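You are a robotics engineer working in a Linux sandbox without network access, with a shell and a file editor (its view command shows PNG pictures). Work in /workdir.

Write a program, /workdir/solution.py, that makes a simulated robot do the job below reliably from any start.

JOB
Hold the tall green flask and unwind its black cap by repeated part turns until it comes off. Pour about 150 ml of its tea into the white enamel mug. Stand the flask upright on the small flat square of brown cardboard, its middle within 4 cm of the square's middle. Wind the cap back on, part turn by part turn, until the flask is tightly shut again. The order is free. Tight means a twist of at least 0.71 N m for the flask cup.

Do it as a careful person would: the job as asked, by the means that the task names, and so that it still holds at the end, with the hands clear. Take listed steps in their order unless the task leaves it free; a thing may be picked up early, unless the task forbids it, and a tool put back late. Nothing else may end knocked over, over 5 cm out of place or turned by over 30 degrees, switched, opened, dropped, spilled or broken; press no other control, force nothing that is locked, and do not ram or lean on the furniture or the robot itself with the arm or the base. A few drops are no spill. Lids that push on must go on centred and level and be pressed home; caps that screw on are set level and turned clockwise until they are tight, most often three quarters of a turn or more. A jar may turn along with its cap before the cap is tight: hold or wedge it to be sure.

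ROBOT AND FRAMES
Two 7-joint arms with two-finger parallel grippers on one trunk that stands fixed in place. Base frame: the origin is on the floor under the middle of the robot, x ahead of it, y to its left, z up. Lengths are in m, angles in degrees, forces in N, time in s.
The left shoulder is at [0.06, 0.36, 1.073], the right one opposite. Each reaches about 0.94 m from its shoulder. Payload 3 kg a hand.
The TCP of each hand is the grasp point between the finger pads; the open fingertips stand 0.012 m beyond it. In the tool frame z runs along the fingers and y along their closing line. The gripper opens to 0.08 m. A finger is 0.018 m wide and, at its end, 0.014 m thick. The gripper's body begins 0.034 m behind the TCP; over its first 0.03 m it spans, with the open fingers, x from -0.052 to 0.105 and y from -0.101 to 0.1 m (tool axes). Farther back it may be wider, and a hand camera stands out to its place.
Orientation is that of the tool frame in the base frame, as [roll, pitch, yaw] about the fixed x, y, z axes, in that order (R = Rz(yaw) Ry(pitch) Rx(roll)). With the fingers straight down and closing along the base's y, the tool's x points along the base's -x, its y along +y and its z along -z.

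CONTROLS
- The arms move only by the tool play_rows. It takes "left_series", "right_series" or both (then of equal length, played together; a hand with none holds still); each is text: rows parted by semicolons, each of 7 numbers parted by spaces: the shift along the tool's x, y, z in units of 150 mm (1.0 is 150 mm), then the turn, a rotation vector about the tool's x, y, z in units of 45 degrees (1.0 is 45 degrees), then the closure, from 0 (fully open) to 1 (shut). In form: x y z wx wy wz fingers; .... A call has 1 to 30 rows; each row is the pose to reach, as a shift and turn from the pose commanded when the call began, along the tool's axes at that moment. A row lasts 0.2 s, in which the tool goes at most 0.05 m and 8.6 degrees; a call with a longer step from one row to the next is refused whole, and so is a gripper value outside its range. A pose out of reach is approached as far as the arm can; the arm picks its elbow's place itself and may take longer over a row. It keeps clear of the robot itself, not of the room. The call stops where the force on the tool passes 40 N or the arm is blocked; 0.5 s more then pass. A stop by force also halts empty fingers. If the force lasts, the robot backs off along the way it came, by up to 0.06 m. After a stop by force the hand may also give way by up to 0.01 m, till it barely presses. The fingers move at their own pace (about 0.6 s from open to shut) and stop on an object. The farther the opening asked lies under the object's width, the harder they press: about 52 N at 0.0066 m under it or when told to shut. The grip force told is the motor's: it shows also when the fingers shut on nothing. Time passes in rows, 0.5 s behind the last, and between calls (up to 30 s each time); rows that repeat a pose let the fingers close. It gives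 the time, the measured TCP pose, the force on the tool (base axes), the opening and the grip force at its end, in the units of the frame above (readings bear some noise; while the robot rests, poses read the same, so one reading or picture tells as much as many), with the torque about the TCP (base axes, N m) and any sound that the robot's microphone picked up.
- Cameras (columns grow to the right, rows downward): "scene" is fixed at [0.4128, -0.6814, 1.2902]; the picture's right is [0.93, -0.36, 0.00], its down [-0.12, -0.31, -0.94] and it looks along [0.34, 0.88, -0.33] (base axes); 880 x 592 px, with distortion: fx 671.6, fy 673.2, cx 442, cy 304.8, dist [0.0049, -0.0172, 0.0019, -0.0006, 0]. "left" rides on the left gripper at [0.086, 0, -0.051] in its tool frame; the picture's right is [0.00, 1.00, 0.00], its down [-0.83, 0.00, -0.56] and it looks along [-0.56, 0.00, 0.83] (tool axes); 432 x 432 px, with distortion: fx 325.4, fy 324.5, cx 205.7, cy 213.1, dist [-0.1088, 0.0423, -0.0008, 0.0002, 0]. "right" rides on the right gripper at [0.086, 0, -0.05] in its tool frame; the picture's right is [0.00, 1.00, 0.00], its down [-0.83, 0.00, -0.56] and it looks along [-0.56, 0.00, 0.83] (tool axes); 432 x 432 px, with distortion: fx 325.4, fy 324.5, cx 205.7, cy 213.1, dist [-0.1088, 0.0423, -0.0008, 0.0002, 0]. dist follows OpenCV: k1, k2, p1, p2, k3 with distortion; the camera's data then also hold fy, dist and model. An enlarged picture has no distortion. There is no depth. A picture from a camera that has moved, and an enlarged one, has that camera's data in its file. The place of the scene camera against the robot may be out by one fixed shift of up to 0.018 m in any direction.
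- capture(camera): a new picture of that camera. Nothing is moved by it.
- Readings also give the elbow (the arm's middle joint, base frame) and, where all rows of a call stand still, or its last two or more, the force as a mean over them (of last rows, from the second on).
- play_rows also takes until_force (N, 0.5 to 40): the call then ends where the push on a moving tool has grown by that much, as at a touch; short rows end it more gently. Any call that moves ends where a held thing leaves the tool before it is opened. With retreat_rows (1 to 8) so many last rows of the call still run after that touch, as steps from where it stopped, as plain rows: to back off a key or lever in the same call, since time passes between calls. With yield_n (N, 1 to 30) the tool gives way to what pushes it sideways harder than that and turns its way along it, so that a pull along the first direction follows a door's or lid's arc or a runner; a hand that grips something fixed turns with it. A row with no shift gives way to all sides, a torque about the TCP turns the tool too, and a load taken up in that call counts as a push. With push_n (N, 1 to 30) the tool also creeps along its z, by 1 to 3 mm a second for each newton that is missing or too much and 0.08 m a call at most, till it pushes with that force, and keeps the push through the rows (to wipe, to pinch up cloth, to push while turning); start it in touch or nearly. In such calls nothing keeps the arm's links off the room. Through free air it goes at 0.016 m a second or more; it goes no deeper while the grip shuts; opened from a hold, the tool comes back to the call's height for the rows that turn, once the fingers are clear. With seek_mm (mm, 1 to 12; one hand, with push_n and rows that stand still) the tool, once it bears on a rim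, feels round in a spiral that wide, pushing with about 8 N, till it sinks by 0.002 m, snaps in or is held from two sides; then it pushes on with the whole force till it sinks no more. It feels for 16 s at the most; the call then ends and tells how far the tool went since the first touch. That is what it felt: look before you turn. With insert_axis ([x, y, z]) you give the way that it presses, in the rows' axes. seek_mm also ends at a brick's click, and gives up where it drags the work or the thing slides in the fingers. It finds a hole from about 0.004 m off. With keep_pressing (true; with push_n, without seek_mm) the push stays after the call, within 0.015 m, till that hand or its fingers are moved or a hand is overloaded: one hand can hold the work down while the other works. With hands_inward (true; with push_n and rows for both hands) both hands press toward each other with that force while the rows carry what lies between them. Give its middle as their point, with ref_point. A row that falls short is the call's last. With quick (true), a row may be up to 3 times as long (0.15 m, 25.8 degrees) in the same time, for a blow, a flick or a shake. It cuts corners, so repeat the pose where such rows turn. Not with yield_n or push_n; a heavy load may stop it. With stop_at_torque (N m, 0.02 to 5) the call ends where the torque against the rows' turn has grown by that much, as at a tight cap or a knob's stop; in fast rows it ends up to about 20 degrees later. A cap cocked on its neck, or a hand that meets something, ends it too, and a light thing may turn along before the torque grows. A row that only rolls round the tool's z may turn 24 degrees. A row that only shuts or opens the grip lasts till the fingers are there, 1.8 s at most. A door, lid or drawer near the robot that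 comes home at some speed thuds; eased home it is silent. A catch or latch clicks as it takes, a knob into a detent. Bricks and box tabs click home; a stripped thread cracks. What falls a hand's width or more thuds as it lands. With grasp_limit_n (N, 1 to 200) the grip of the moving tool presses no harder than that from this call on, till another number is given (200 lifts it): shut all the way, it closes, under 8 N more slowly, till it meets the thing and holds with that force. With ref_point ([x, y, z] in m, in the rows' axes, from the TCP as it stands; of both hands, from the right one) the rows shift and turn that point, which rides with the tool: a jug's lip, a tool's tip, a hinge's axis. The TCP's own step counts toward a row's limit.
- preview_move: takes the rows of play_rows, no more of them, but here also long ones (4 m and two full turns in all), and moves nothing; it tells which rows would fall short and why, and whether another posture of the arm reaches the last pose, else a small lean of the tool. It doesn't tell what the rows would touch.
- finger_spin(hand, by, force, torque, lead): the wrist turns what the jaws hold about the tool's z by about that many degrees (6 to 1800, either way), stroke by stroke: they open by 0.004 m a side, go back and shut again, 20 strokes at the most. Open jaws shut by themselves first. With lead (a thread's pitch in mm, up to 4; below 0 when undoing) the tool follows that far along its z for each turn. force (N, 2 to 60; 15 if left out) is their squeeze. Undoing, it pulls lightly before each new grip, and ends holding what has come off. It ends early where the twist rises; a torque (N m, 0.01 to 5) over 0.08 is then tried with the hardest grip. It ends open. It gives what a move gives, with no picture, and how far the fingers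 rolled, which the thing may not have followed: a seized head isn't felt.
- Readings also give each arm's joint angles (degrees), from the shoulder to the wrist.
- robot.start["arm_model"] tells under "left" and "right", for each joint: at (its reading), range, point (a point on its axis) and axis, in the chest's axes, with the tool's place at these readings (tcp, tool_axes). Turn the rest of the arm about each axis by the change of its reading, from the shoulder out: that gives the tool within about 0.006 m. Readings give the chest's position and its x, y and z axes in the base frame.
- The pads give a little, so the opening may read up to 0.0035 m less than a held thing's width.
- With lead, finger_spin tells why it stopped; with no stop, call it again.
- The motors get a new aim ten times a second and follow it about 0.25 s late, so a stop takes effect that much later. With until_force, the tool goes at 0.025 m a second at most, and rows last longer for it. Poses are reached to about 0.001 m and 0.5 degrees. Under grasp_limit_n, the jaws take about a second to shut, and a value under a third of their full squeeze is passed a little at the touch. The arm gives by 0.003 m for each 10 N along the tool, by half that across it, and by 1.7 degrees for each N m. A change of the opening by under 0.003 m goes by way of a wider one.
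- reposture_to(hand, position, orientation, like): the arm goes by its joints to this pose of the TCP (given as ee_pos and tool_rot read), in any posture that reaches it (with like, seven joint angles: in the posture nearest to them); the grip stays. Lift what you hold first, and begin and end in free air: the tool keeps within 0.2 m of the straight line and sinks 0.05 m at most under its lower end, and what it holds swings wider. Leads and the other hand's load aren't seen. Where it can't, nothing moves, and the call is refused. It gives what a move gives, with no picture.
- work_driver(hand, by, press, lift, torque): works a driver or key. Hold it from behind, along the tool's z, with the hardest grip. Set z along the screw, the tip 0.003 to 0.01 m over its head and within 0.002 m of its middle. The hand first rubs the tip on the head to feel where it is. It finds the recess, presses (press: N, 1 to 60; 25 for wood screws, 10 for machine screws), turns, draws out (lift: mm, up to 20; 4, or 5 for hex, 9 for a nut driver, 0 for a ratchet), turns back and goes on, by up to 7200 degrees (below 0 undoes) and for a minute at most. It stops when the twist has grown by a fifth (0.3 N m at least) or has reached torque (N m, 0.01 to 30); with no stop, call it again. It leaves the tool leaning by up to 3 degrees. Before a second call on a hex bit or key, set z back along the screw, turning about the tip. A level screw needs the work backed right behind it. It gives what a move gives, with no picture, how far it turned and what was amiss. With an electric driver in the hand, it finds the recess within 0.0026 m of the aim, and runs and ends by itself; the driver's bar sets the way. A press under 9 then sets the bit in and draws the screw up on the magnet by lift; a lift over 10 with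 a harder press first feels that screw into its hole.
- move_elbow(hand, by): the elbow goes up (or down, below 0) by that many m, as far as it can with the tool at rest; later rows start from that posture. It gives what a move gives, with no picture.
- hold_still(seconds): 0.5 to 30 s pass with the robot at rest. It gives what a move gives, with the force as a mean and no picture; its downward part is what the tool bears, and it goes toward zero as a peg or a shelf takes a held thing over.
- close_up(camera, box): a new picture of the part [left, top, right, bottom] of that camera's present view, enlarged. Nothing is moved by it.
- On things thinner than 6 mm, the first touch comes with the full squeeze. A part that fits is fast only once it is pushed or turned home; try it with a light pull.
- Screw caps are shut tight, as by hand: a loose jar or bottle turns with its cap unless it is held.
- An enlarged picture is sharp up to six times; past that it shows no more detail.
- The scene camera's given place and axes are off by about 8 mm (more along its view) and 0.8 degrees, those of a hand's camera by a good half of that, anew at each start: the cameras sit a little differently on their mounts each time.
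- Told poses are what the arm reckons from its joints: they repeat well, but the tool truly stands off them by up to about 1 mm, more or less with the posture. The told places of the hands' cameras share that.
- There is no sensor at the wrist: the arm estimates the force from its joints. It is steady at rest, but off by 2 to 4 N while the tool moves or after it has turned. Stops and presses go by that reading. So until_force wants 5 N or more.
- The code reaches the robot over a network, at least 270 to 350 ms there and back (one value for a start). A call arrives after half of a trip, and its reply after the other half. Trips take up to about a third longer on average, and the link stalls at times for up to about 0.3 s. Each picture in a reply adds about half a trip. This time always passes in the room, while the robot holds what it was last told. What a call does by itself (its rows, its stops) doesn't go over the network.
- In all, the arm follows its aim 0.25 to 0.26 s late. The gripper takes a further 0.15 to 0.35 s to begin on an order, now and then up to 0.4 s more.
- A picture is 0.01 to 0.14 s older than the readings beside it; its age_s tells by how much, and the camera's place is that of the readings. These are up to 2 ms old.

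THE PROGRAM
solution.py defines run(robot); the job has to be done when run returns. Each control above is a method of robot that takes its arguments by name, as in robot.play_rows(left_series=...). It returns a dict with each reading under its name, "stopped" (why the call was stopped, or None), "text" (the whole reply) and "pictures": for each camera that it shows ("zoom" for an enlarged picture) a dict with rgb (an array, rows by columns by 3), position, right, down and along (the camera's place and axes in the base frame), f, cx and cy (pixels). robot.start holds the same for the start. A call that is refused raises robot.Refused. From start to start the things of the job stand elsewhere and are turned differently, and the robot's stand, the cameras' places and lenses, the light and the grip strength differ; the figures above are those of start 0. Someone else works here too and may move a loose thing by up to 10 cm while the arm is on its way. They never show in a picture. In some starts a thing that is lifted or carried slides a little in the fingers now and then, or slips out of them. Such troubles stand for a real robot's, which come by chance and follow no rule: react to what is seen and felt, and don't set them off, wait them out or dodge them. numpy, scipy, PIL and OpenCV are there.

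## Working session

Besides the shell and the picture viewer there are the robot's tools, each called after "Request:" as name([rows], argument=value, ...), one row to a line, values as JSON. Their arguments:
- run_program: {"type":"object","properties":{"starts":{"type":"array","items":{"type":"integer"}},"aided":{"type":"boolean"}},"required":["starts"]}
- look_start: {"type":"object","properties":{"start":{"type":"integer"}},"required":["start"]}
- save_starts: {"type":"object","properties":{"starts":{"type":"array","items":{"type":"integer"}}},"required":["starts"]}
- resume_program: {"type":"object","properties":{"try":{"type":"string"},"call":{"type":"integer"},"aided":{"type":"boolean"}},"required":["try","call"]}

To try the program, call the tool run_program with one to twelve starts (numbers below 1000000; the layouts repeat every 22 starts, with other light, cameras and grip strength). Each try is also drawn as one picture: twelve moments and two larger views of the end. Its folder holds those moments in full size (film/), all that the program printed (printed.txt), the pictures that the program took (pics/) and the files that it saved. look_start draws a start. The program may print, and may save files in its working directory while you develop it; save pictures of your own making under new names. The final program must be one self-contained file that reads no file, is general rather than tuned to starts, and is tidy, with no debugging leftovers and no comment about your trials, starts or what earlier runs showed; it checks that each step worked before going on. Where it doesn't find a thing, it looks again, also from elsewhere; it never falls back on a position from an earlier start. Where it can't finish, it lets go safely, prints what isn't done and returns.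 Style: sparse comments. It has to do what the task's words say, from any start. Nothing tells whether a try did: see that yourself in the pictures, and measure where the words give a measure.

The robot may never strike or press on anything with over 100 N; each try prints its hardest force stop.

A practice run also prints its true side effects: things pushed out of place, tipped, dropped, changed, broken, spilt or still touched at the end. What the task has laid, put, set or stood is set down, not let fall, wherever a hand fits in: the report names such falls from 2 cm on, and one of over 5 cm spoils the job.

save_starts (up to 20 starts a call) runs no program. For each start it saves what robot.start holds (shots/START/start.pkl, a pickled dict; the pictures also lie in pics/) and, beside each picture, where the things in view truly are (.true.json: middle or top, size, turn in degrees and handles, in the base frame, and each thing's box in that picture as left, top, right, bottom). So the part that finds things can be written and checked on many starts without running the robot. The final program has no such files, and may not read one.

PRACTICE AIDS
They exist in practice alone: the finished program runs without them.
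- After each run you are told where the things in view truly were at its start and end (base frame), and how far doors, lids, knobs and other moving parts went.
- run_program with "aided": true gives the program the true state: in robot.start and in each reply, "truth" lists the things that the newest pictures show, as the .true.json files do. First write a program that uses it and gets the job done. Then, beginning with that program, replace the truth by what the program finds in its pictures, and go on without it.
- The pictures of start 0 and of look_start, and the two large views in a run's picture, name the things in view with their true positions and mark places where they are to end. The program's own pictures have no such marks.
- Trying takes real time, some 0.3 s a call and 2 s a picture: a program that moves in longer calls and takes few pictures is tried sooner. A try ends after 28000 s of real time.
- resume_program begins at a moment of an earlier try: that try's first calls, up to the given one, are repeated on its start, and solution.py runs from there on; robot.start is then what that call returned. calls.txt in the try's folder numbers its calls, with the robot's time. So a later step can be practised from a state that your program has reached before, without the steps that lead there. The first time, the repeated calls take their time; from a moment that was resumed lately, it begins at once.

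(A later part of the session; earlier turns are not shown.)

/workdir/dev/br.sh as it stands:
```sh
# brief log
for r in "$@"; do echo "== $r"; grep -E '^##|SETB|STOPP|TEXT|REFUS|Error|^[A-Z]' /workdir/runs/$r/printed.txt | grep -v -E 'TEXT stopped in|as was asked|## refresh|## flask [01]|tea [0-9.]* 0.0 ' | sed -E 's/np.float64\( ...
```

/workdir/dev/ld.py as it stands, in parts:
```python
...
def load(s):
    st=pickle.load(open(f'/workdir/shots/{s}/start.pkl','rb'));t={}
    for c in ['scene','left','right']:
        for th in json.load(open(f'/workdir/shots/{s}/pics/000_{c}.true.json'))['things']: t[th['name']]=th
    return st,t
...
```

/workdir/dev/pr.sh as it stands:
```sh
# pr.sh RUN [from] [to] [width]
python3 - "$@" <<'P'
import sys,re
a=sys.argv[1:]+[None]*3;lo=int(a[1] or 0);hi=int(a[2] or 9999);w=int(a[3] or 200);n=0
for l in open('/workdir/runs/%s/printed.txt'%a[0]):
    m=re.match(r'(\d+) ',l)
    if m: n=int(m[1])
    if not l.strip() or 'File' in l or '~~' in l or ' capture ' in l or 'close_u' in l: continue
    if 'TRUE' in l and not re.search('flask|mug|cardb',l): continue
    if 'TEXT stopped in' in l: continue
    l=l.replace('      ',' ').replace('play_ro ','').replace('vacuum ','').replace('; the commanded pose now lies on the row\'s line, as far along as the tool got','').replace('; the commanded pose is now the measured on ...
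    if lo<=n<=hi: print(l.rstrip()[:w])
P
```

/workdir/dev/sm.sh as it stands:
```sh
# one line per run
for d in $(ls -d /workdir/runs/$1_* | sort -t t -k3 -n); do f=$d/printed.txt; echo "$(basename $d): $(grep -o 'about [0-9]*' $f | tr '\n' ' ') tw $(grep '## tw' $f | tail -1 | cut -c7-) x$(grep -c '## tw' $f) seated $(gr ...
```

```bash
cd /workdir && sh dev/sm.sh 022; W=100 sh dev/br.sh 022_start4 | cut -c1-1500
```

```text
022_start4: about 150  tw  x0 seated  1 STOPPED stopped in row 3 (left hand): the held thing left the tool; th|1 TEXT stopped in row 3 (left hand): the held thing left the tool; the c|1 STOPPED stopped in row 9 (left hand): the held thing left the tool; th|1 TEXT stopped in row 9 (left hand): the held thing left the tool; the c|1 seat_cap: the left arm stopped short (stopped in row 9 (left hand): th|1 ## SETBACK seat_cap the left arm stopped short (stopped in row 9 (left|4 ## SETBACK fetch_cap the cap does not stay in place|1 Not done: the flask is not tightly shut.|
022_start7: about 154  tw 1.24 x6 seated 0.0506 0.0004  1 ## SETBACK pour the flask slid in the fingers|
022_start11: about 152  tw 1.26 x8 seated 0.0495 -0.001  
022_start13: about 150  tw 1.17 x6 seated -0.0006  
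022_start19:  tw 1.26 x7 seated -0.0005  1 ## SETBACK uncap the flask slid in the fingers|4 ## SETBACK pour the left arm stopped short (out of reach)|1 Not done: the tea is not poured.|
022_start20: about 174  tw 1.17 x36 seated -0.0009  1 ## SETBACK tighten the cap is not tight|
022_start22: about 150  tw 1.36 x2 seated -0.0005  4 ## SETBACK stand the right arm stopped short (stopped in row 3 (right |1 Not done: the flask is not on the cardboard.|
022_start23: about 162  tw 1.32 x6 seated -0.002  
022_start24: about 140  tw 1.53 x6 seated -0.0007  
022_start25: about 150  tw 1.17 x5 seated 0.049 -0.0012  1 ## SETBACK pour the flask slid in the fingers|
== 022_start4
STEP survey None None None
STEP uncap [ 0.78 -0.02 0.8 ] [ 0.752 -0.144 0.879] [ 0.596 -0.12 0.804]|flask 2 (([ 0.7749, -0.0044, 0.8 ]), ([ 0., -0., 1.])) (([ 1.3, -0.7]), 0.95)|held [46.5 2.2 2.9] 0.79 0.27|held [46.4 2.2 3. ] 0.79 0.27|held [46.5 1.9 2.8] 0.77 0.27|held [46.5 2.3 2.9] 0.79 0.27|held [46.3 2.1 3.1] 0.77 0.27|held [45.9 2.1 3. ] 0.77 0.26|held [46.1 2. 2.8] 0.77 0.26|held [45.5 2.2 2.8] 0.77 0.25|held [45.9 1.8 3.1] 0.77 0.25|held [46.1 1.4 3.1] 0.77 0.25|held [46.4 1.7 3.5] 0.74 0.27|rest -0.0006|lean 0|held [46.1 2.3 3.2] 0.74 0.27|pull 0.0012|pull 0.0018|pull 0.0015|pull 0.0007|pull 0.0049| STOPPED stopped in row 3 (left hand): the held thing left the tool; the commanded pose is now the m|held [36.8 1.2 3.5] 0.24 0.06|seat [0.2408 0.0003 0.0002]
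STEP fetch_cap [ 0.7749 -0.0044 0.8 ] [ 0.744 -0.13 0.879] [ 0.596 -0.12 0.804]
STEP uncap [ 0.7749 -0.0044 0.8 ] [ 0.744 -0.13 0.879] [ 0.596 -0.12 0.804]|held [49.1 2.5 3.3] 0.77 0.29|held [49.2 2.5 3.2] 0.77 0.28|rest -0.0036|lean 0|held [49.5 2.6 3.3] 0.77 0.28|pull 0.0035|held [45.6 0.9 2.9] 0.67 0.28|seat [ 0.2439 0.0019 -0.004 ]
STEP pour [ 0.7749 -0.0044 0.8 ] [ 0.744 -0.13 0.879] [ 0.596 -0.12 0.804]|held [45.5 0.9 2.9] 0.67 0.28|mug [ 0.7483 -0.1333 0.8774] [0.75]|held [45.8 0.8 2.9] 0.7 0.29|held [45.8 0.6 2.9] 0.67 0.27|mug [ 0.7485 -0.1331 0.8781] [0.67]|held [44.6 1.5 3.7] 0.61 0.25|held [45.3 0.6 2.5] 0.81 0.29|tea 84.0 5 0.29|tea 85.2 29 0.61|tea 86.1 56 0.55|tea 86.8 86 0.62|tea 87.1 110 0.6|tea 87.1 125 0.72|tea 87.0 137 0.68|tea 0 150 0.35|The mug holds about 150 ml.
STEP seat_cap [ 0.7749 -0.0044 0.8 ] [ 0.7485 -0.1331 0.8781] [ 0.596 -0.12 0.804]|held [44.8 1.8 3.6] 0.59 0.25|held [45.5 0.7 2.7] 0.69 0.29|held [45.7 0.7 2.7] 0.67 0.29|rest 0.0005|lean 0|held [45.8 1.1 2.7] 0.67 0.29| STOPPED stopped in row 9 (left hand): the held thing left the tool; the commanded pose is now the m|SETBACK seat_cap the left arm stopped short (stopped in row 9 (left hand): the held thing left the t
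STEP fetch_cap [ 0.7749 -0.0044 0.8 ] [ 0.7485 -0.1331 0.8781] [ 0.596 -0.12 0.804]|capspot [0.761 0.04 0.835] 0.8794|capfit [0.7631 0.0394 0.837 ] [ 0.866 -0.5 0. ] [0.9293 0.9253 0.7964]|grasp -100 10.0 240.0|capfit [0.7612 0.0347 0.837 ] [ 0.866 -0.5 0. ] [0.8813 0.8698 0.6998]|grasp -100 10.0 240.0
STEP lay_cap [ 0.7749 -0.0044 0.8 ] [ 0.7485 -0.1331 0.8781] [ 0.596 -0.12 0.804]
STEP fetch_cap [ 0.7749 -0.0044 0.8 ] [ 0.7485 -0.1331 0.8781] [ 0.596 -0.12 0.804]|capspot [0.596 0.06 0.835] 0.8665|capfit [0.5949 0.0632 0.837 ] [-1. 0. 0.] [0.8317 0.8284 0.7721]|grasp -90 0.0 90.0|capfit [0.6111 0.0545 0.837 ] [0.9135 0.4067 0. ] [0.717 0.7159 0.6801]|grasp -90 0.0 294.0|capfit [0.5931 0.0567 0.837 ] [-1. 0. 0.] [0.8998 0.8941 0.8082]|grasp -90 0.0 90.0|capfit [0.6104 0.0537 0.837 ] [0.9511 0.309 0. ] [0.723 0.7199 0.6761]|grasp -90 0.0 288.0|capfit [0.5932 0.0571 0.837 ] [-1. 0. 0.] [0.8977 0.8939 0.7946]|SETBACK fetch_cap the cap does not stay in place
STEP fetch_cap [ 0.7749 -0.0044 0.8 ] [ 0.7485 -0.1331 0.8781] [ 0.596 -0.12 0.804]|capspot [0.596 0.06 0.835] 0.8649|capfit [0.5948 0.0632 0.837 ] [-1. 0. 0.] [0.8315 0.8293 0.7698]|grasp -90 0.0 90.0|capfit [0.6121 0.0542 0.837 ] [0.9511 0.309 0. ] [0.7156 0.7141 0.6836]|grasp -90 0.0 288.0|capfit [0.5923 0.0567 0.837 ] [-1. 0. 0.] [0.9013 0.8957 0.7967]|grasp -90 0.0 90.0|capfit [0.611 0.0541 0.837 ] [0.9511 0.309 0. ] [0.722 0.7193 0.6764]|grasp -90 0.0 288.0|capfit [0.5929 0.057 0.837 ] [-1. 0. 0.] [0.8982 0.8942 0.8003]|SETBACK fetch_cap the cap does not stay in place
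STEP fetch_cap [ 0.7749 -0.0044 0.8 ] [ 0.7485 -0.1331 0.8781] [ 0.596 -0.12 0.804]|capspot [0.596 0.06 0.835] 0.8647|capfit [0.5949 0.0632 0.837 ] [-1. 0. 0.] [0.8322 0.8299 0.7713]|grasp -90 0.0 90.0|capfit [0.6116 0.0541 0.837 ] [0.9511 0.309 0. ] [0.7158 0.7154 0.6849]|grasp -90 0.0 288.0|capfit [0.5926 0.0573 0.837 ] [-1. 0. 0.] [0.8997 0.8949 0.7979]|grasp -90 0.0 90.0|capfit [0.6112 0.0541 0.837 ] [0.9511 0.309 0. ] [0.7188 0.7179 0.6789]|grasp -90 0.0 288.0|capfit [0.5924 0.0568 0.837 ] [-1. 0. 0.] [0.8979 0.8932 0.7972]|SETBACK fetch_cap the cap does not stay in place
STEP fetch_cap [ 0.7749 -0.0044 0.8 ] [ 0.7485 -0.1331 0.8781] [ 0.596 -0.12 0.804]|capspot [0.596 0.06 0.835] 0.8644|capfit [0.5948 0.0632 0.837 ] [-1. 0. 0.] [0.8315 0.8283 0.7715]|grasp -90 0.0 90.0|capfit [0.6114 0.0539 0.837 ] [0.9511 0.309 0. ] [0.7178 0.7158 0.6828]|grasp -90 0.0 288.0|capfit [0.5925 0.0566 0.837 ] [-1. 0. 0.] [0.8989 0.8943 0.7987]|grasp -90 0.0 90.0|capfit [0.6111 0.054 0.837 ] [0.9511 0.309 0. ] [0.7208 0.7174 0.6762]|grasp -90 0.0 288.0|capfit [0.5921 0.0568 0.837 ] [-1. 0. 0.] [0.8985 0.8936 0.7986]|SETBACK fetch_cap the cap does not stay in place
STEP stand [ 0.7749 -0.0044 0.8 ] [ 0.7485 -0.1331 0.8781] [ 0.596 -0.12 0.804]|held [45.3 0.8 2.1] 0.61 0.29|end (([ 0.5916, -0.117 , 0.8 ]), ([ 0., -0., 1.])) None 0.2028|Not done: the flask is not tightly shut.|
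```

View /workdir/runs/022_start4/film.png

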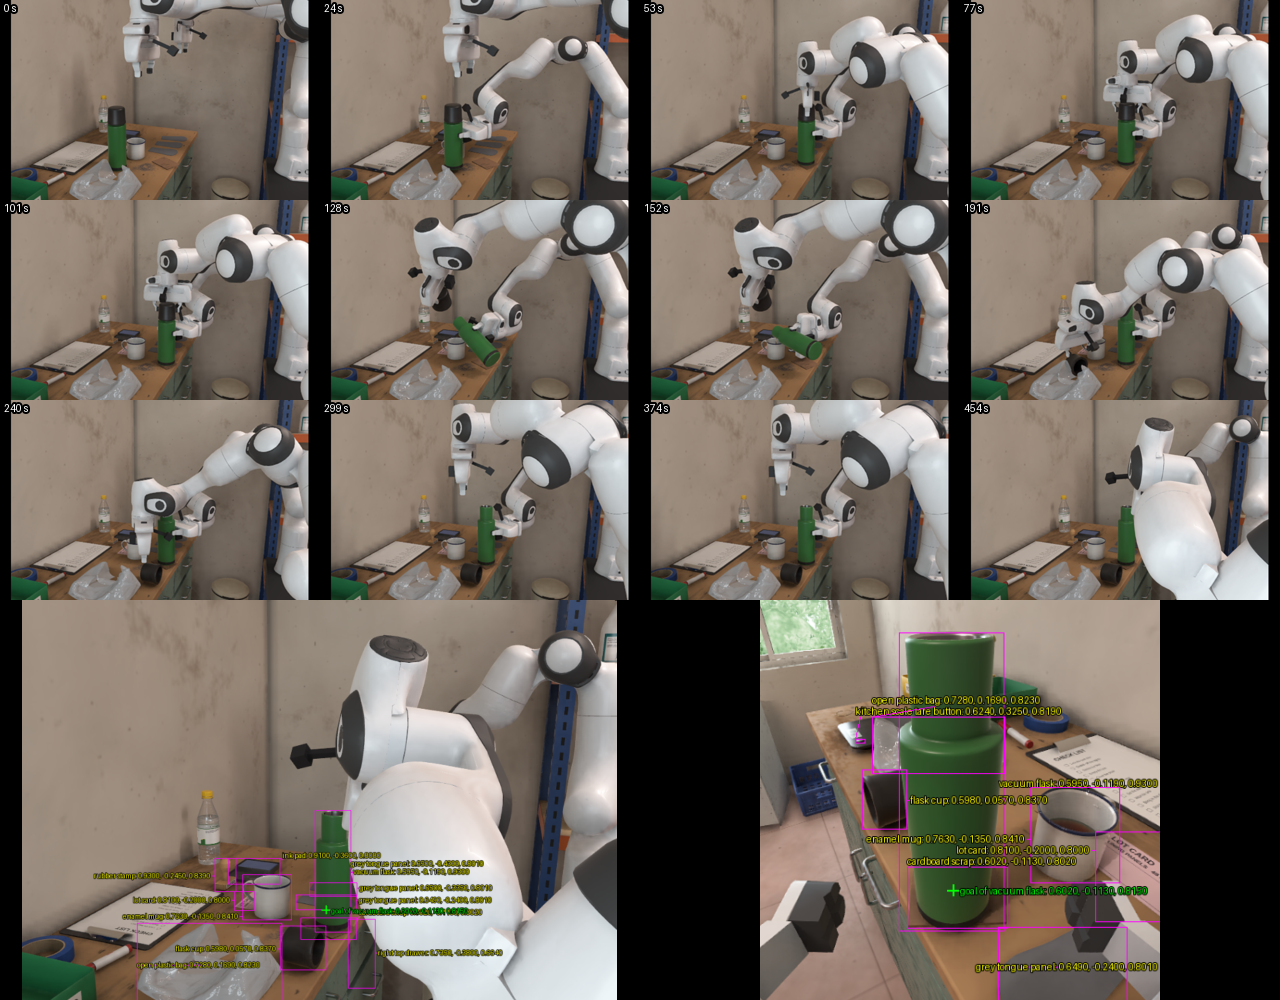

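```bash
cd /workdir && W=110 sh dev/br.sh 022_start19 022_start20 022_start22 | sed -E 's/\|held [^|]*//g' | cut -c1-1400
```

```text
== 022_start19
STEP survey None None None
STEP uncap [ 0.6 -0.13 0.8 ] [ 0.744 -0.136 0.879] [0.688 0.01 0.804]|flask 2 (([ 0.6079, -0.1335, 0.8 ]), ([-0., 0., 1.])) (([0.1, 0.2]), 1.0)|SETBACK uncap the flask slid in the fingers
STEP uncap [ 0.6079 -0.1335 0.8 ] [ 0.744 -0.136 0.879] [0.688 0.01 0.804]|flask 2 (([ 0.6133, -0.1249, 0.8 ]), ([-0., 0., 1.])) (([0.1, 0.4]), 1.0)|rest 0.0015|lean 0|pull 0.0012|pull 0.0017|pull 0.0014|pull 0.0017|pull 0.0045|seat [ 0.243 0.001 -0.0015]
STEP pour [ 0.6133 -0.1249 0.8 ] [ 0.744 -0.136 0.879] [0.688 0.01 0.804]|mug None [0.46]|mug None [0.46]|mug None [0.17]|mug None [0.18]| TEXT left hand out of reach, approached as far as the arm can: row 2 (row 2: the arm would meet the other arm|SETBACK pour the left arm stopped short (out of reach)
STEP pour [ 0.6133 -0.1249 0.8 ] [ 0.744 -0.136 0.879] [0.688 0.01 0.804]|mug None [0.46]|mug None [0.46]|mug None [0.22]|mug None [0.19]| TEXT left hand out of reach, approached as far as the arm can: row 2 (row 2: the arm would meet the other arm|SETBACK pour the left arm stopped short (out of reach)
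STEP pour [ 0.6133 -0.1249 0.8 ] [ 0.744 -0.136 0.879] [0.688 0.01 0.804]|mug None [0.46]|mug None [0.46]|mug None [0.17]|mug None [0.2]| TEXT left hand out of reach, approached as far as the arm can: row 2 (row 2: the arm would meet the other arm|SETBACK pour the left arm stopped short (out of reach)
STEP pour [ 0.6133 -0.1249 0.8 ] [ 0.744 -0.136 0.879] [0.688 0.01 0.804]|mug None [0.46]|mug None [0.46]|mug None [0.18]|mug None [0.19]| TEXT left hand out of reach, approached as far as the arm can: row 2 (row 2: the arm would meet the other arm|SETBACK pour the left arm stopped short (out of reach)
STEP seat_cap [ 0.6133 -0.1249 0.8 ] [ 0.744 -0.136 0.879] [0.688 0.01 0.804]|rest 0.0015|lean 0|seated -0.0005
STEP tighten [ 0.6133 -0.1249 0.8 ] [ 0.744 -0.136 0.879] [0.688 0.01 0.804]| STOPPED stopped in row 4 (left hand): the torque grew by the amount asked; the commanded pose is now the meas|tw 0.54|tw 0.89|tw 0.99|tw 1.11|tw 1.14|tw 1.15|tw 1.26
STEP stand [ 0.6133 -0.1249 0.8 ] [ 0.744 -0.136 0.879] [0.688 0.01 0.804]|end (([0.6898, 0.0137, 0.8 ]), ([-0., 0., 1.])) None 0.1155|Not done: the tea is not poured.|
== 022_start20
STEP survey None None None
STEP uncap [ 0.56 -0.46 0.8 ] [ 0.504 -0.554 0.879] [ 0.452 -0.412 0.804]|flask 2 (([ 0.5746, -0.4652, 0.8 ]), ([ 0., -0., 1.])) (([0.2, 0. ]), 1.0)|rest 0.0004|lean 14|pull 0.0021|pull 0.0014|pull 0.0015|pull 0.0017|pull 0.0049|seat [ 0.242 -0.0012 -0.0001]
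STEP pour [ 0.5746 -0.4652 0.8 ] [ 0.504 -0.554 0.879] [ 0.452 -0.412 0.804]|mug [ 0.5027 -0.5525 0.8815] [0.96]|mug [ 0.5026 -0.5525 0.8813] [0.96]|tea 84.0 15 0.28|tea 85.2 44 0.62|tea 85.8 71 0.58|tea 86.6 98 0.6|tea 86.7 123 0.69|tea 86.3 135 0.73|tea 86.2 135 0.74|tea 86.8 137 0.75|tea 87.2 140 0.68|tea 87.6 154 0.71|tea 0 174 0.46|The mug holds about 174 ml.
STEP seat_cap [ 0.5746 -0.4652 0.8 ] [ 0.5026 -0.5525 0.8813] [ 0.452 -0.412 0.804]|rest 0.0012|lean 14|seated -0.0009
STEP tighten [ 0.5746 -0.4652 0.8 ] [ 0.5026 -0.5525 0.8813] [ 0.452 -0.412 0.804]| STOPPED stopped in row 6 (left hand): the torque grew by the amount asked; the commanded pose is now the meas|tw -0.02|tw 0.04|tw -0.05|tw -0.07|tw -0.08|tw 0.01|tw 0.07|tw 0.21|tw 0.13|tw -0.04|tw 0.06|tw 0.02|tw 0.12|tw 0.12|tw 0.14|tw 0.12|tw 0.03|tw 0.02|tw 0.11|tw 0.05|tw -0.0|tw -0.0|tw -0.03|tw 0.03|tw -0.13|tw -0.03|tw 0.01|tw 0.02|tw 0.02|tw 0.1|SETBACK tighten the cap is not tight
STEP tighten [ 0.5746 -0.4652 0.8 ] [ 0.5026 -0.5525 0.8813] [ 0.452 -0.412 0.804]|rest -0.0013|lean 14| STOPPED stopped in row 6 (left hand): the torque grew by the amount asked; the commanded pose is now the meas|tw 0.83|tw 1.05|tw 1.01|tw 1.12|tw 1.15|tw 1.17
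STEP stand [ 0.5746 -0.4652 0.8 ] [ 0.5026 -0.5525 0.8813] [ 0.452 -0.412 0.804]|end (([ 0.4541, -0.4078, 0.8 ]), ([-0., 0., 1.])) None 0.1339|
== 022_start22
STEP survey None None None
STEP uncap [0.83 0.01 0.8 ] [ 0.846 -0.088 0.879] [ 0.704 -0.076 0.804]|flask 2 (([0.8434, 0.0116, 0.8 ]), ([-0., 0., 1.])) (([-0.1, 0.1]), 0.93)|rest 0.0|lean 6|pull 0.0025|pull 0.002|pull 0.002|pull 0.0015|pull 0.0047|seat [ 0.2422 -0.0007 0.0012]
STEP pour [0.8434 0.0116 0.8 ] [ 0.846 -0.088 0.879] [ 0.704 -0.076 0.804]|mug [ 0.8475 -0.0838 0.8786] [0.96]|mug [ 0.8475 -0.0835 0.8788] [0.88]|tea 84.0 15 0.28|tea 85.2 37 0.65|tea 86.2 64 0.53|tea 86.9 100 0.6|tea 86.5 120 0.75|tea 86.4 127 0.75|tea 86.7 135 0.75|tea 86.8 142 0.76|tea 0 150 0.36|The mug holds about 150 ml.
STEP seat_cap [0.8434 0.0116 0.8 ] [ 0.8475 -0.0835 0.8788] [ 0.704 -0.076 0.804]|flask 2 (([ 0.7398, -0.0287, 0.8 ]), ([0.0726, 0.0512, 0.996 ])) (([4.2, 2.9]), 1.0)|rest 0.0006|lean 6|seated -0.0005
STEP tighten [ 0.7398 -0.0287 0.8 ] [ 0.8475 -0.0835 0.8788] [ 0.704 -0.076 0.804]| STOPPED stopped in row 4 (left hand): the torque grew by the amount asked; the commanded pose is now the meas|tw 1.06|tw 1.36
STEP stand [ 0.7398 -0.0287 0.8 ] [ 0.8475 -0.0835 0.8788] [ 0.704 -0.076 0.804]| STOPPED stopped in row 3 (right hand): the arm was blocked; the commanded pose is now the measured one| TEXT the right forearm leant on something, up to 37 N | stops so far: 1 | stopped in row 3 (right hand): the |SETBACK stand the right arm stopped short (stopped in row 3 (right hand): the arm was blocked; the commanded p
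STEP stand [ 0.7058 -0.0779 0.8 ] [ 0.8475 -0.0835 0.8788] [ 0.704 -0.076 0.804]| TEXT the right forearm leant on something, up to 6 N | stops so far: 1|flask 2 (([ 0.7081, -0.073 , 0.8 ]), ([-0., 0., 1.])) (([-0.1, 0.6]), 1.0)| TEXT stops so far: 1| TEXT stops so far: 1| TEXT stops so far: 1| TEXT stops so far: 1| STOPPED stopped in row 3 (right hand): the arm was blocked; the commanded pose is now the measured one| TEXT the right forearm leant on something, up to 42 N | stops so far: 2 | stopped in row 3 (right hand): the |SETBACK stand the right arm stopped short (stopped in row 3 (right hand): the arm was blocked; the commanded p
STEP stand [ 0.7084 -0.0734 0.8 ] [ 0.8475 -0.0835 0.8788] [ 0.704 -0.076 0.804]| TEXT the right forearm leant on something, up to 9 N | stops so far: 2|flask 2 (([ 0.7085, -0.0731, 0.8 ]), ([-0., 0., 1.])) (([-0.2, 0.4]), 1.0)| TEXT stops so far: 2| TEXT stops so far: 2| TEXT stops so far: 2| TEXT stops so far: 2| STOPPED stopped in row 3 (right hand): the arm was blocked; the commanded pose is now the measured one| TEXT the right forearm leant on something, up to 34 N | stops so far: 3 | stopped in row 3 (right hand): the |SETBACK stand the right arm stopped short (stopped in row 3 (right hand): the arm was blocked; the commanded p
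STEP stand [ 0.708 -0.0742 0.8 ] [ 0.8475 -0.0835 0.8788] [ 0.704 -0.076 0.804]| TEXT the right forearm leant on something, up to 15 N | stops so far: 3|flask 2 (([ 0.7091, -0.0731, 0.8 ]), ([-0., 0., 1.])) (([-0.1, 0.6]), 1.0)| TEXT stops so far: 3| TEXT stops so far: 3| TEXT stops so far: 3| TEXT stops so far: 3| STOPPED stopped in row 3 (right hand): the arm was blocked; the commanded pose is now the measured one| TEXT the right forearm leant on something, up to 33 N | stops so far: 4 | stopped in row 3 (right hand): the |SETBACK stand the right arm stopped short (stopped in row 3 (right hand): the arm was blocked; the commanded p|Not done: the flask is not on the cardboard.|
```

```bash
cd /workdir && grep -E '^[0-9]+ (play|repo).* R t' runs/022_start22/printed.txt | sed -E 's/ F\[.*q\[/ q[/; s/play_ro//' | awk 'NR%3==1' | head -24; ls runs/022_start19/pics | grep -E 'zoom|left' | head -12; python3 - <<'P'
import pickle
st=pickle.load(open('/workdir/shots/0/start.pkl','rb'))
print([k for k in st])
P
```

```text
1 repostu  R t4.7 [0.7214,-0.1652,1.1064] [-17.1,-89.9,-104.8] q[-5,15,11,116,115,60,42]
7   R t12.5 [0.8398,0.0069,0.9464] [-51.7,-89.7,-72.0] q[11,56,14,72,123,46,34]
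13   R t19.4 [0.7829,0.018,0.9707] [-165.6,-89.8,46.8] q[9,46,16,87,122,49,31]
19   R t25.9 [0.7204,-0.0519,0.9707] [173.1,-89.8,66.1] q[1,33,17,109,126,57,24]
24   R t32.8 [0.6893,-0.0696,0.9589] [89.9,-84.3,148.0] q[0,30,17,117,129,60,15]
51   R t88.2 [0.7466,-0.0276,0.9709] [23.8,-89.8,-143.7] q[3,38,17,101,124,54,26]
58   R t95.9 [0.7488,-0.0283,0.9336] [-90.0,-19.9,-30.4] q[-4,45,26,98,121,51,91]
64   R t100.7 [0.7504,-0.0295,0.9226] [-90.1,-14.1,-30.7] q[-5,46,27,98,121,51,96]
70   R t105.5 [0.75,-0.0297,0.9239] [-90.1,-8.2,-30.2] q[-5,46,27,98,120,51,102]
76   R t110.2 [0.7502,-0.0295,0.922] [-89.9,-3.6,-30.2] q[-6,47,28,97,120,51,106]
82   R t115.0 [0.7498,-0.0299,0.9225] [-89.7,-4.0,-30.2] q[-6,47,28,98,120,51,106]
88   R t122.2 [0.747,-0.0278,0.9712] [-102.2,-89.2,-18.4] q[3,38,18,101,125,53,27]
93   R t130.4 [0.7036,-0.1015,0.9589] [67.7,-89.4,172.2] q[-4,31,17,115,122,62,23]
98   R t137.2 [0.7474,-0.0255,0.9475] [-155.5,-84.8,35.6] q[4,40,18,99,122,49,30]
104  {'until_force': 8} R t145.5 [0.7025,-0.0792,0.949] [66.4,-89.7,171.7] q[-3,33,18,114,126,60,20]
134  {'until_force': 8} R t208.5 [0.704,-0.0798,0.9492] [-130.8,-90.0,8.9] q[-3,33,18,114,126,60,21]
137   R t213.9 [0.6364,-0.1856,0.975] [-148.4,-89.6,26.5] q[-12,18,15,132,118,70,24]
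143   R t221.6 [0.7047,-0.0784,0.9472] [40.4,-89.7,-162.1] q[-3,34,19,113,126,60,20]
147   R t227.6 [0.6596,-0.1508,0.9462] [155.6,-89.9,82.6] q[-10,26,17,126,121,67,20]
153   R t234.8 [0.7054,-0.0782,0.9469] [160.4,-89.9,77.9] q[-4,34,19,113,125,59,21]
157   R t240.3 [0.7054,-0.0778,0.9467] [119.7,-89.8,118.2] q[-4,34,19,113,126,59,20]
162   R t247.0 [0.6752,-0.1284,0.9468] [101.4,-89.8,136.6] q[-8,28,18,122,123,65,20]
167  {'until_force': 8} R t253.9 [0.7063,-0.0774,0.9471] [-47.6,-90.0,-73.9] q[-4,34,20,113,125,60,21]
170   R t259.9 [0.6389,-0.1792,0.9719] [-95.4,-90.0,-26.4] q[-7,19,10,132,120,71,24]
000_left.json
000_left.png
076_zoom.json
076_zoom.png
077_left.json
077_left.png
078_zoom.json
078_zoom.png
079_left.json
079_left.png
081_zoom.json
081_zoom.png
['stopped', 'text', 'time', 'left_ee_pos', 'left_tool_rot', 'left_wrist_force', 'left_ft_torque', 'left_finger_gap', 'left_gripper_force', 'left_joint angles', 'left_elbow', 'right_ee_pos', 'right_tool_rot', 'right_wrist_force', 'right_ft_torque', 'right_finger_gap', 'right_gripper_force', 'right_joint angles', 'right_elbow', 'chest position', 'chest axes', 'pictures', 'arm_model']
```

View /workdir/runs/022_start22/film.png

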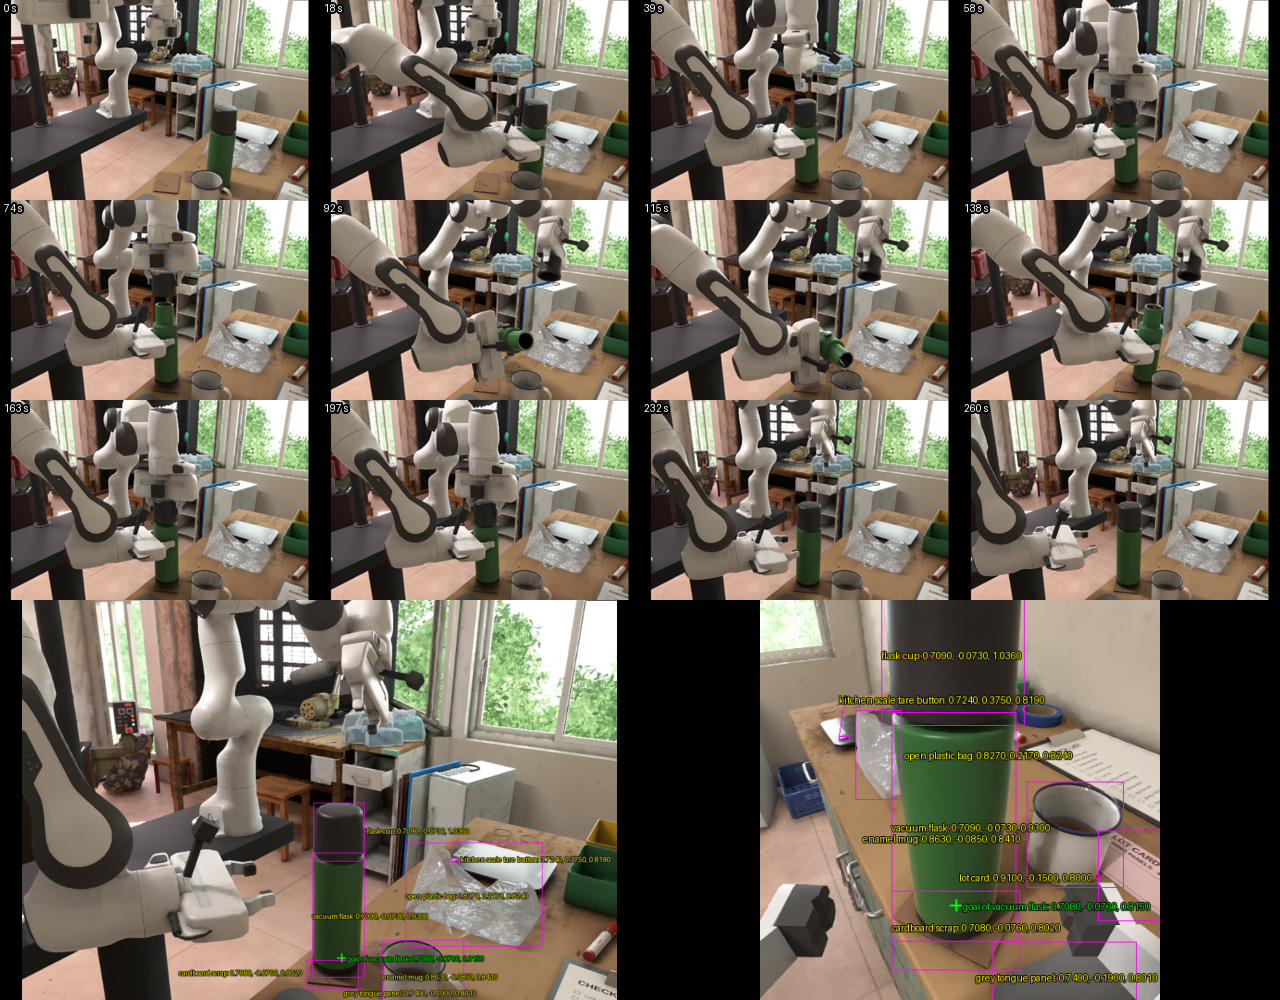

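```bash
cd /workdir && sh dev/pr.sh 022_start22 134 141 330; sh dev/pr.sh 022_start22 167 171 330; python3 - <<'P'
import json
print(json.load(open('/workdir/runs/022_start22/pics/000_scene.json')))
P
grep -l 'leant' runs/*/printed.txt
```

```text
134 {'until_force': 8} R t208.5 [0.704,-0.0798,0.9492] [-130.8,-90.0,8.9] F[0.7,0.4,-1.9] T[-0.1,0.04,0.06] gap 0.0732 57 q[-3,33,18,114,126,60,21]
 STOPPED stopped in row 6 (right hand): the force on the tool changed by as much as was asked
 TRUE flask [0.707, -0.075, 0.931] -80.0 1 inhand [-18.2   0.    5.7]
 TRUE flask cup [0.707, -0.077, 1.036] -35.0 1
135  R t210.0 [0.7032,-0.0803,0.9494] [-131.2,-90.0,9.3] F[0.7,-0.1,0.9] T[0.15,-0.05,0.09] gap 0.0801 0 q[-3,33,18,114,126,60,21]
 TRUE flask [0.707, -0.072, 0.93] -80.0 0
 TRUE flask cup [0.707, -0.072, 1.036] -35.0 0
136  R t212.4 [0.6587,-0.1528,0.9491] [-136.4,-89.9,14.5] F[0.3,-0.1,0.7] T[0.02,0.08,-0.11] gap 0.0801 0 q[-10,25,16,126,121,68,21]
137  R t213.9 [0.6364,-0.1856,0.975] [-148.4,-89.6,26.5] F[-0.3,0.1,-0.3] T[0.15,-0.11,0.07] gap 0.0801 0 q[-12,18,15,132,118,70,24]
 STOPPED stopped in row 3 (right hand): the arm was blocked
 TEXT the right forearm leant on something, up to 37 N | stops so far: 1 | stopped in row 3 (right hand): the arm was blocked
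stand: the right arm stopped short (stopped in row 3 (right hand): the arm was blocked)
## SETBACK stand the right arm stopped short (stopped in row 3 (right hand): the arm was blocked)
## STEP stand [ 0.7058 -0.0779  0.8   ] [ 0.8475 -0.0835  0.8788] [ 0.704 -0.076  0.804]
## refresh None [0.22] None 0.1097
## flask 1 (array([ 0.7095, -0.0709,  0.8   ]), array([-0.,  0.,  1.])) (array([-0. ,  0.7]), np.float64(1.0))
## refresh [ 0.8495 -0.0855  0.879 ] [0.77] None 0.2667
140  R t216.9 [0.6747,-0.1268,0.9476] [-131.7,-89.9,10.0] F[0.1,-0.4,0.1] T[0.13,-0.16,0.16] gap 0.0801 0 q[-7,28,17,122,123,65,21]
 TEXT the right forearm leant on something, up to 6 N | stops so far: 1
## flask 2 (array([ 0.7081, -0.073 ,  0.8   ]), array([-0.,  0.,  1.])) (array([-0.1,  0.6]), np.float64(1.0))
## refresh [ 0.8495 -0.0855  0.879 ] [0.64] None 0.0946
167 {'until_force': 8} R t253.9 [0.7063,-0.0774,0.9471] [-47.6,-90.0,-73.9] F[0.2,0.7,1.1] T[0.05,-0.08,-0.01] gap 0.0732 57 q[-4,34,20,113,125,60,21]
 STOPPED stopped in row 4 (right hand): the force on the tool changed by as much as was asked
 TEXT stops so far: 3 | stopped in row 4 (right hand): the force on the tool changed by as much as was asked
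168  R t255.2 [0.7063,-0.0774,0.9469] [128.7,-90.0,109.7] F[0.3,0.4,0.3] T[0.05,0.08,-0.03] gap 0.0801 0 q[-4,34,20,113,125,60,21]
 TEXT stops so far: 3
169  R t257.6 [0.6608,-0.15,0.9475] [80.9,-90.0,157.3] F[1.5,0.8,1.2] T[-0.01,0.07,0.14] gap 0.0801 0 q[-10,26,18,126,121,67,20]
 TEXT stops so far: 3
170  R t259.9 [0.6389,-0.1792,0.9719] [-95.4,-90.0,-26.4] F[0.7,0.5,0.4] T[0.07,0.15,0.07] gap 0.0801 0 q[-7,19,10,132,120,71,24]
 STOPPED stopped in row 3 (right hand): the arm was blocked
 TEXT the right forearm leant on something, up to 33 N | stops so far: 4 | stopped in row 3 (right hand): the arm was blocked
stand: the right arm stopped short (stopped in row 3 (right hand): the arm was blocked)
## SETBACK stand the right arm stopped short (stopped in row 3 (right hand): the arm was blocked)
Not done: the flask is not on the cardboard.
{'position': [1.093, -0.6483, 1.3267], 'right': [0.8032, 0.5957, 0.0], 'down': [0.2033, -0.274, -0.94], 'along': [-0.56, 0.755, -0.3412], 'f': 754.4, 'cx': 442.0, 'cy': 304.8, 'fy': 756.2, 'dist': [0.0049, -0.0172, 0.0019, -0.0006, 0], 'model': 'radial', 'age_s': 0.105}
runs/011_start0/printed.txt
runs/012_start0/printed.txt
runs/014_start0/printed.txt
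runs/021_start1/printed.txt
runs/021_start6/printed.txt
runs/022_start22/printed.txt
```

```bash
cd /workdir && for r in 011_start0 012_start0 014_start0 021_start1 021_start6; do echo == $r; grep -B3 'leant' runs/$r/printed.txt | grep -v TRUE | cut -c1-200 | head -8; done; python3 - <<'P'
import sys; sys.path.insert(0,'dev')
from ld import *
for s in range(40):
    st,t=load(s)
    print(s, st['pictures']['scene']['position'], np.round(st['chest position'],3), st['right_elbow'], t['cardboard scrap']['centre'][:2] if 'cardboard scrap' in t else None)
P
```

```text
== 011_start0
## STEP uncap [0.84 0.01 0.8 ] [ 0.85  -0.084  0.879] [ 0.704 -0.076  0.804]
1 repostu  R t4.4 [0.7043,-0.1327,1.1366] [109.8,-69.8,140.9] F[-2.5,1.8,1.8] T[-0.27,-0.22,-0.36] gap 0.0799 0 q[-25,15,35,112,96,57,34]
      STOPPED stopped (right hand): the arm was blocked (forearm on something outside); the commanded pose is now the measured one
      TEXT the right forearm leant on something, up to 18 N | stops so far: 1 | stopped (right hand): the arm was blocked (forearm on something outside); the commanded pose is now the measured one
== 012_start0
## STEP uncap [0.84 0.01 0.8 ] [ 0.85  -0.084  0.879] [ 0.704 -0.076  0.804]
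1 repostu  R t4.1 [0.7025,-0.1322,1.1377] [110.6,-69.0,140.9] F[-1.9,2.2,2.5] T[-0.29,-0.14,-0.25] gap 0.0799 0 q[-25,15,36,112,94,57,34]
      STOPPED stopped (right hand): the arm was blocked (forearm on something outside); the commanded pose is now the measured one
      TEXT the right forearm leant on something, up to 22 N | stops so far: 1 | stopped (right hand): the arm was blocked (forearm on something outside); the commanded pose is now the measured one
2 play_ro  R t5.7 [0.707,-0.135,1.1341] [107.0,-74.7,140.2] F[-1.3,0.6,2.6] T[-0.34,-0.2,-0.03] gap 0.0799 0 q[-25,15,36,113,100,56,35]
      STOPPED stopped in row 3 (right hand): the arm was blocked (forearm on something outside); the commanded pose is now the measured one
      TEXT the right forearm leant on something, up to 52 N | hardest press of base, trunk or arm so far: 51 N | stops so far: 2 | stopped in row 3 (right hand): the arm was blocked (forearm on someth
== 014_start0
1 play_ro  L t9.1 [0.4999,0.1501,1.3503] [-179.8,44.9,80.0] F[-2.6,-0.1,1.9] T[0.27,-0.13,0.12] gap 0.0799 0 q[14,-14,-5,102,44,92,-89]
      TEXT the right forearm leant on something, up to 17 N | stops so far: 1
2 capture {'camera': 'left'}
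3 play_ro  L t12.3 [0.6234,0.0274,1.3497] [179.8,44.9,59.6] F[-2.6,0.2,2.6] T[0.21,-0.18,0.06] gap 0.0799 0 q[16,38,0,31,49,115,-84]
      TEXT left hand out of reach, approached as far as the arm can: row 6 (row 6: the arm is stretched; short by 0.008 m and 1.0 degrees) | the right forearm leant on something, up to 22 N | stops so
== 021_start1
70 play_ro  L t140.1 [0.705,-0.0075,0.9022] [179.9,9.9,53.6] F[0.4,-1.1,-1.6] T[-0.03,-0.03,0.04] gap 0.0799 0 q[59,59,-51,71,54,75,-121] | R F[0.8,-0.5,-0.7] T[0.19,0.18,0.01] 0.0734
71 play_ro {'until_force': 15} L t142.9 [0.7036,-0.0136,0.8695] [179.2,10.1,54.3] F[-1.9,0.2,2.5] T[-0.11,0.01,-0.08] gap 0.0799 0 q[58,61,-48,72,55,71,-121] | R F[0.2,-1.1,0.1] T[0.14,-0.05,-0.11] 0.
      STOPPED stopped in row 2 (left hand): the arm was blocked; the commanded pose is now the measured one
      TEXT the left forearm leant on something, up to 36 N | stops so far: 1 | stopped in row 2 (left hand): the arm was blocked; the commanded pose is now the measured one
--
      TEXT stops so far: 1
83 play_ro {'until_force': 15} L t169.5 [0.705,-0.0152,0.8691] [179.1,10.1,54.1] F[-0.6,-0.3,2.0] T[0.11,0.0,-0.04] gap 0.0799 0 q[60,64,-54,70,60,74,-122] | R F[-3.2,-0.2,3.5] T[0.21,-0.01,-0.13] 0.0
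      STOPPED stopped in row 2 (left hand): the force on the tool changed by as much as was asked; the commanded pose now lies on the row's line, as far along as the tool got
== 021_start6
56 play_ro {'grasp_limit_n': 200} L t107.3 [0.8389,0.0769,0.8426] [159.6,9.3,68.4] F[-0.1,-1.4,0.2] T[0.15,0.0,-0.05] gap 0.0742 47 q[23,60,-6,65,24,37,-106] | R F[2.6,-3.9,-7.1] T[0.15,0.16,0.16] 0.0
57 play_ro  L t110.2 [0.8111,0.0873,1.1594] [159.7,9.2,68.4] F[-0.1,-0.1,-2.0] T[0.12,-0.12,-0.09] gap 0.0742 47 q[24,37,-10,58,18,66,-98] | R F[0.7,-2.8,-7.2] T[-0.06,0.14,-0.03] 0.0731
      TEXT the left forearm leant on something, up to 10 N
0 [ 0.41 -0.68  1.29] [ 0.   -0.    1.07] [0.108, -0.3488, 1.3961] [0.708, -0.076]
1 [0.35 0.67 1.18] [-0.    0.    1.07] [0.0498, -0.3531, 1.399] [0.858, -0.018]
2 [ 0.76 -0.74  1.33] [ 0.   -0.    1.07] [0.0092, -0.3561, 1.396] [0.665, -0.103]
3 [ 0.42 -0.69  1.23] [-0.   -0.    1.07] [0.0862, -0.346, 1.398] [0.695, -0.079]
4 [0.26 0.94 1.34] [-0.   -0.    1.07] [0.1159, -0.353, 1.3948] [0.596, -0.115]
5 [ 0.77 -0.77  1.22] [-0.   -0.    1.07] [0.1469, -0.352, 1.388] [0.624, -0.145]
6 [ 0.8  -0.76  1.38] [0.   0.   1.07] [0.0693, -0.3541, 1.399] [0.771, -0.019]
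7 [ 0.74 -0.8   1.26] [ 0.   -0.    1.07] [0.0448, -0.3541, 1.399] [0.612, -0.034]
8 [ 0.34 -0.82  1.18] [-0.    0.    1.07] [0.073, -0.3611, 1.3991] [0.608, -0.143]
9 [0.62 0.69 1.16] [0.   0.   1.07] [0.014, -0.354, 1.3959] [0.649, 0.0]
10 [ 0.77 -0.68  1.36] [-0.   -0.    1.07] [0.055, -0.353, 1.399] [0.654, -0.049]
11 [ 0.01 -0.93  1.21] [0.   0.   1.07] [-0.104, -0.3729, 1.3549] [0.448, -0.393]
12 [ 0.94 -0.78  1.27] [-0.   -0.    1.07] [0.087, -0.3641, 1.3979] [0.591, -0.118]
13 [0.17 0.55 1.3 ] [-0.    0.    1.07] [0.157, -0.3479, 1.3849] [0.652, -0.106]
14 [ 0.76 -0.86  1.24] [0.   0.   1.07] [0.059, -0.362, 1.4001] [0.628, -0.139]
15 [ 0.78 -0.73  1.35] [ 0.   -0.    1.07] [0.0231, -0.354, 1.397] [0.645, -0.177]
16 [0.99 0.6  1.29] [-0.   -0.    1.07] [0.16, -0.3452, 1.383] [0.711, -0.002]
17 [0.98 0.62 1.26] [-0.   -0.    1.07] [0.143, -0.355, 1.389] [0.87, 0.007]
18 [ 0.92 -0.69  1.22] [-0.   -0.    1.07] [-0.0071, -0.3581, 1.3929] [0.604, -0.191]
19 [0.2  0.89 1.37] [-0.    0.    1.07] [0.049, -0.3541, 1.3991] [0.695, 0.013]
20 [ 0.1  -0.93  1.27] [ 0.   -0.    1.07] [-0.0632, -0.34, 1.3748] [0.45, -0.411]
21 [ 1.05 -0.65  1.25] [0.   0.   1.07] [0.044, -0.3541, 1.399] [0.646, -0.115]
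22 [ 1.09 -0.65  1.33] [0.   0.   1.07] [0.1348, -0.3531, 1.3911] [0.708, -0.076]
23 [0.97 0.61 1.21] [-0.    0.    1.07] [0.0641, -0.3619, 1.3999] [0.858, -0.018]
24 [ 0.49 -0.71  1.33] [ 0.   -0.    1.07] [0.107, -0.3469, 1.3958] [0.665, -0.103]
25 [ 0.83 -0.68  1.23] [ 0.   -0.    1.07] [0.0909, -0.346, 1.3979] [0.695, -0.079]
26 [ 0.63 -0.73  1.26] [-0.    0.    1.07] [0.022, -0.3529, 1.397] [0.596, -0.115]
27 [ 0.69 -0.8   1.21] [-0.    0.    1.07] [0.0321, -0.3551, 1.3979] [0.624, -0.145]
28 [ 1.04 -0.68  1.27] [-0.   -0.    1.07] [0.0369, -0.3491, 1.3989] [0.771, -0.019]
29 [ 0.86 -0.67  1.17] [0.   0.   1.07] [0.036, -0.3501, 1.3991] [0.612, -0.034]
30 [ 0.78 -0.7   1.32] [-0.    0.    1.07] [0.0961, -0.3522, 1.3979] [0.608, -0.143]
31 [0.48 0.66 1.35] [ 0.   -0.    1.07] [-0.0381, -0.3531, 1.384] [0.649, 0.0]
32 [ 0.92 -0.7   1.29] [ 0.   -0.    1.07] [0.1239, -0.352, 1.3929] [0.654, -0.049]
33 [-0.11 -0.82  1.24] [0.   0.   1.07] [-0.123, -0.337, 1.342] [0.448, -0.393]
34 [ 0.07 -0.56  1.16] [0.   0.   1.07] [0.0878, -0.3499, 1.3981] [0.591, -0.118]
35 [ 0.8  -0.7   1.19] [ 0.   -0.    1.07] [0.039, -0.3502, 1.399] [0.652, -0.106]
36 [0.37 0.6  1.27] [0.   0.   1.07] [0.0051, -0.3689, 1.3949] [0.628, -0.139]
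37 [ 0.75 -0.72  1.27] [ 0.   -0.    1.07] [0.0438, -0.3551, 1.399] [0.645, -0.177]
38 [ 0.99 -0.66  1.31] [-0.   -0.    1.07] [0.092, -0.3482, 1.3979] [0.711, -0.002]
39 [1.03 0.61 1.25] [-0.    0.    1.07] [0.095, -0.3552, 1.398] [0.87, 0.007]
```

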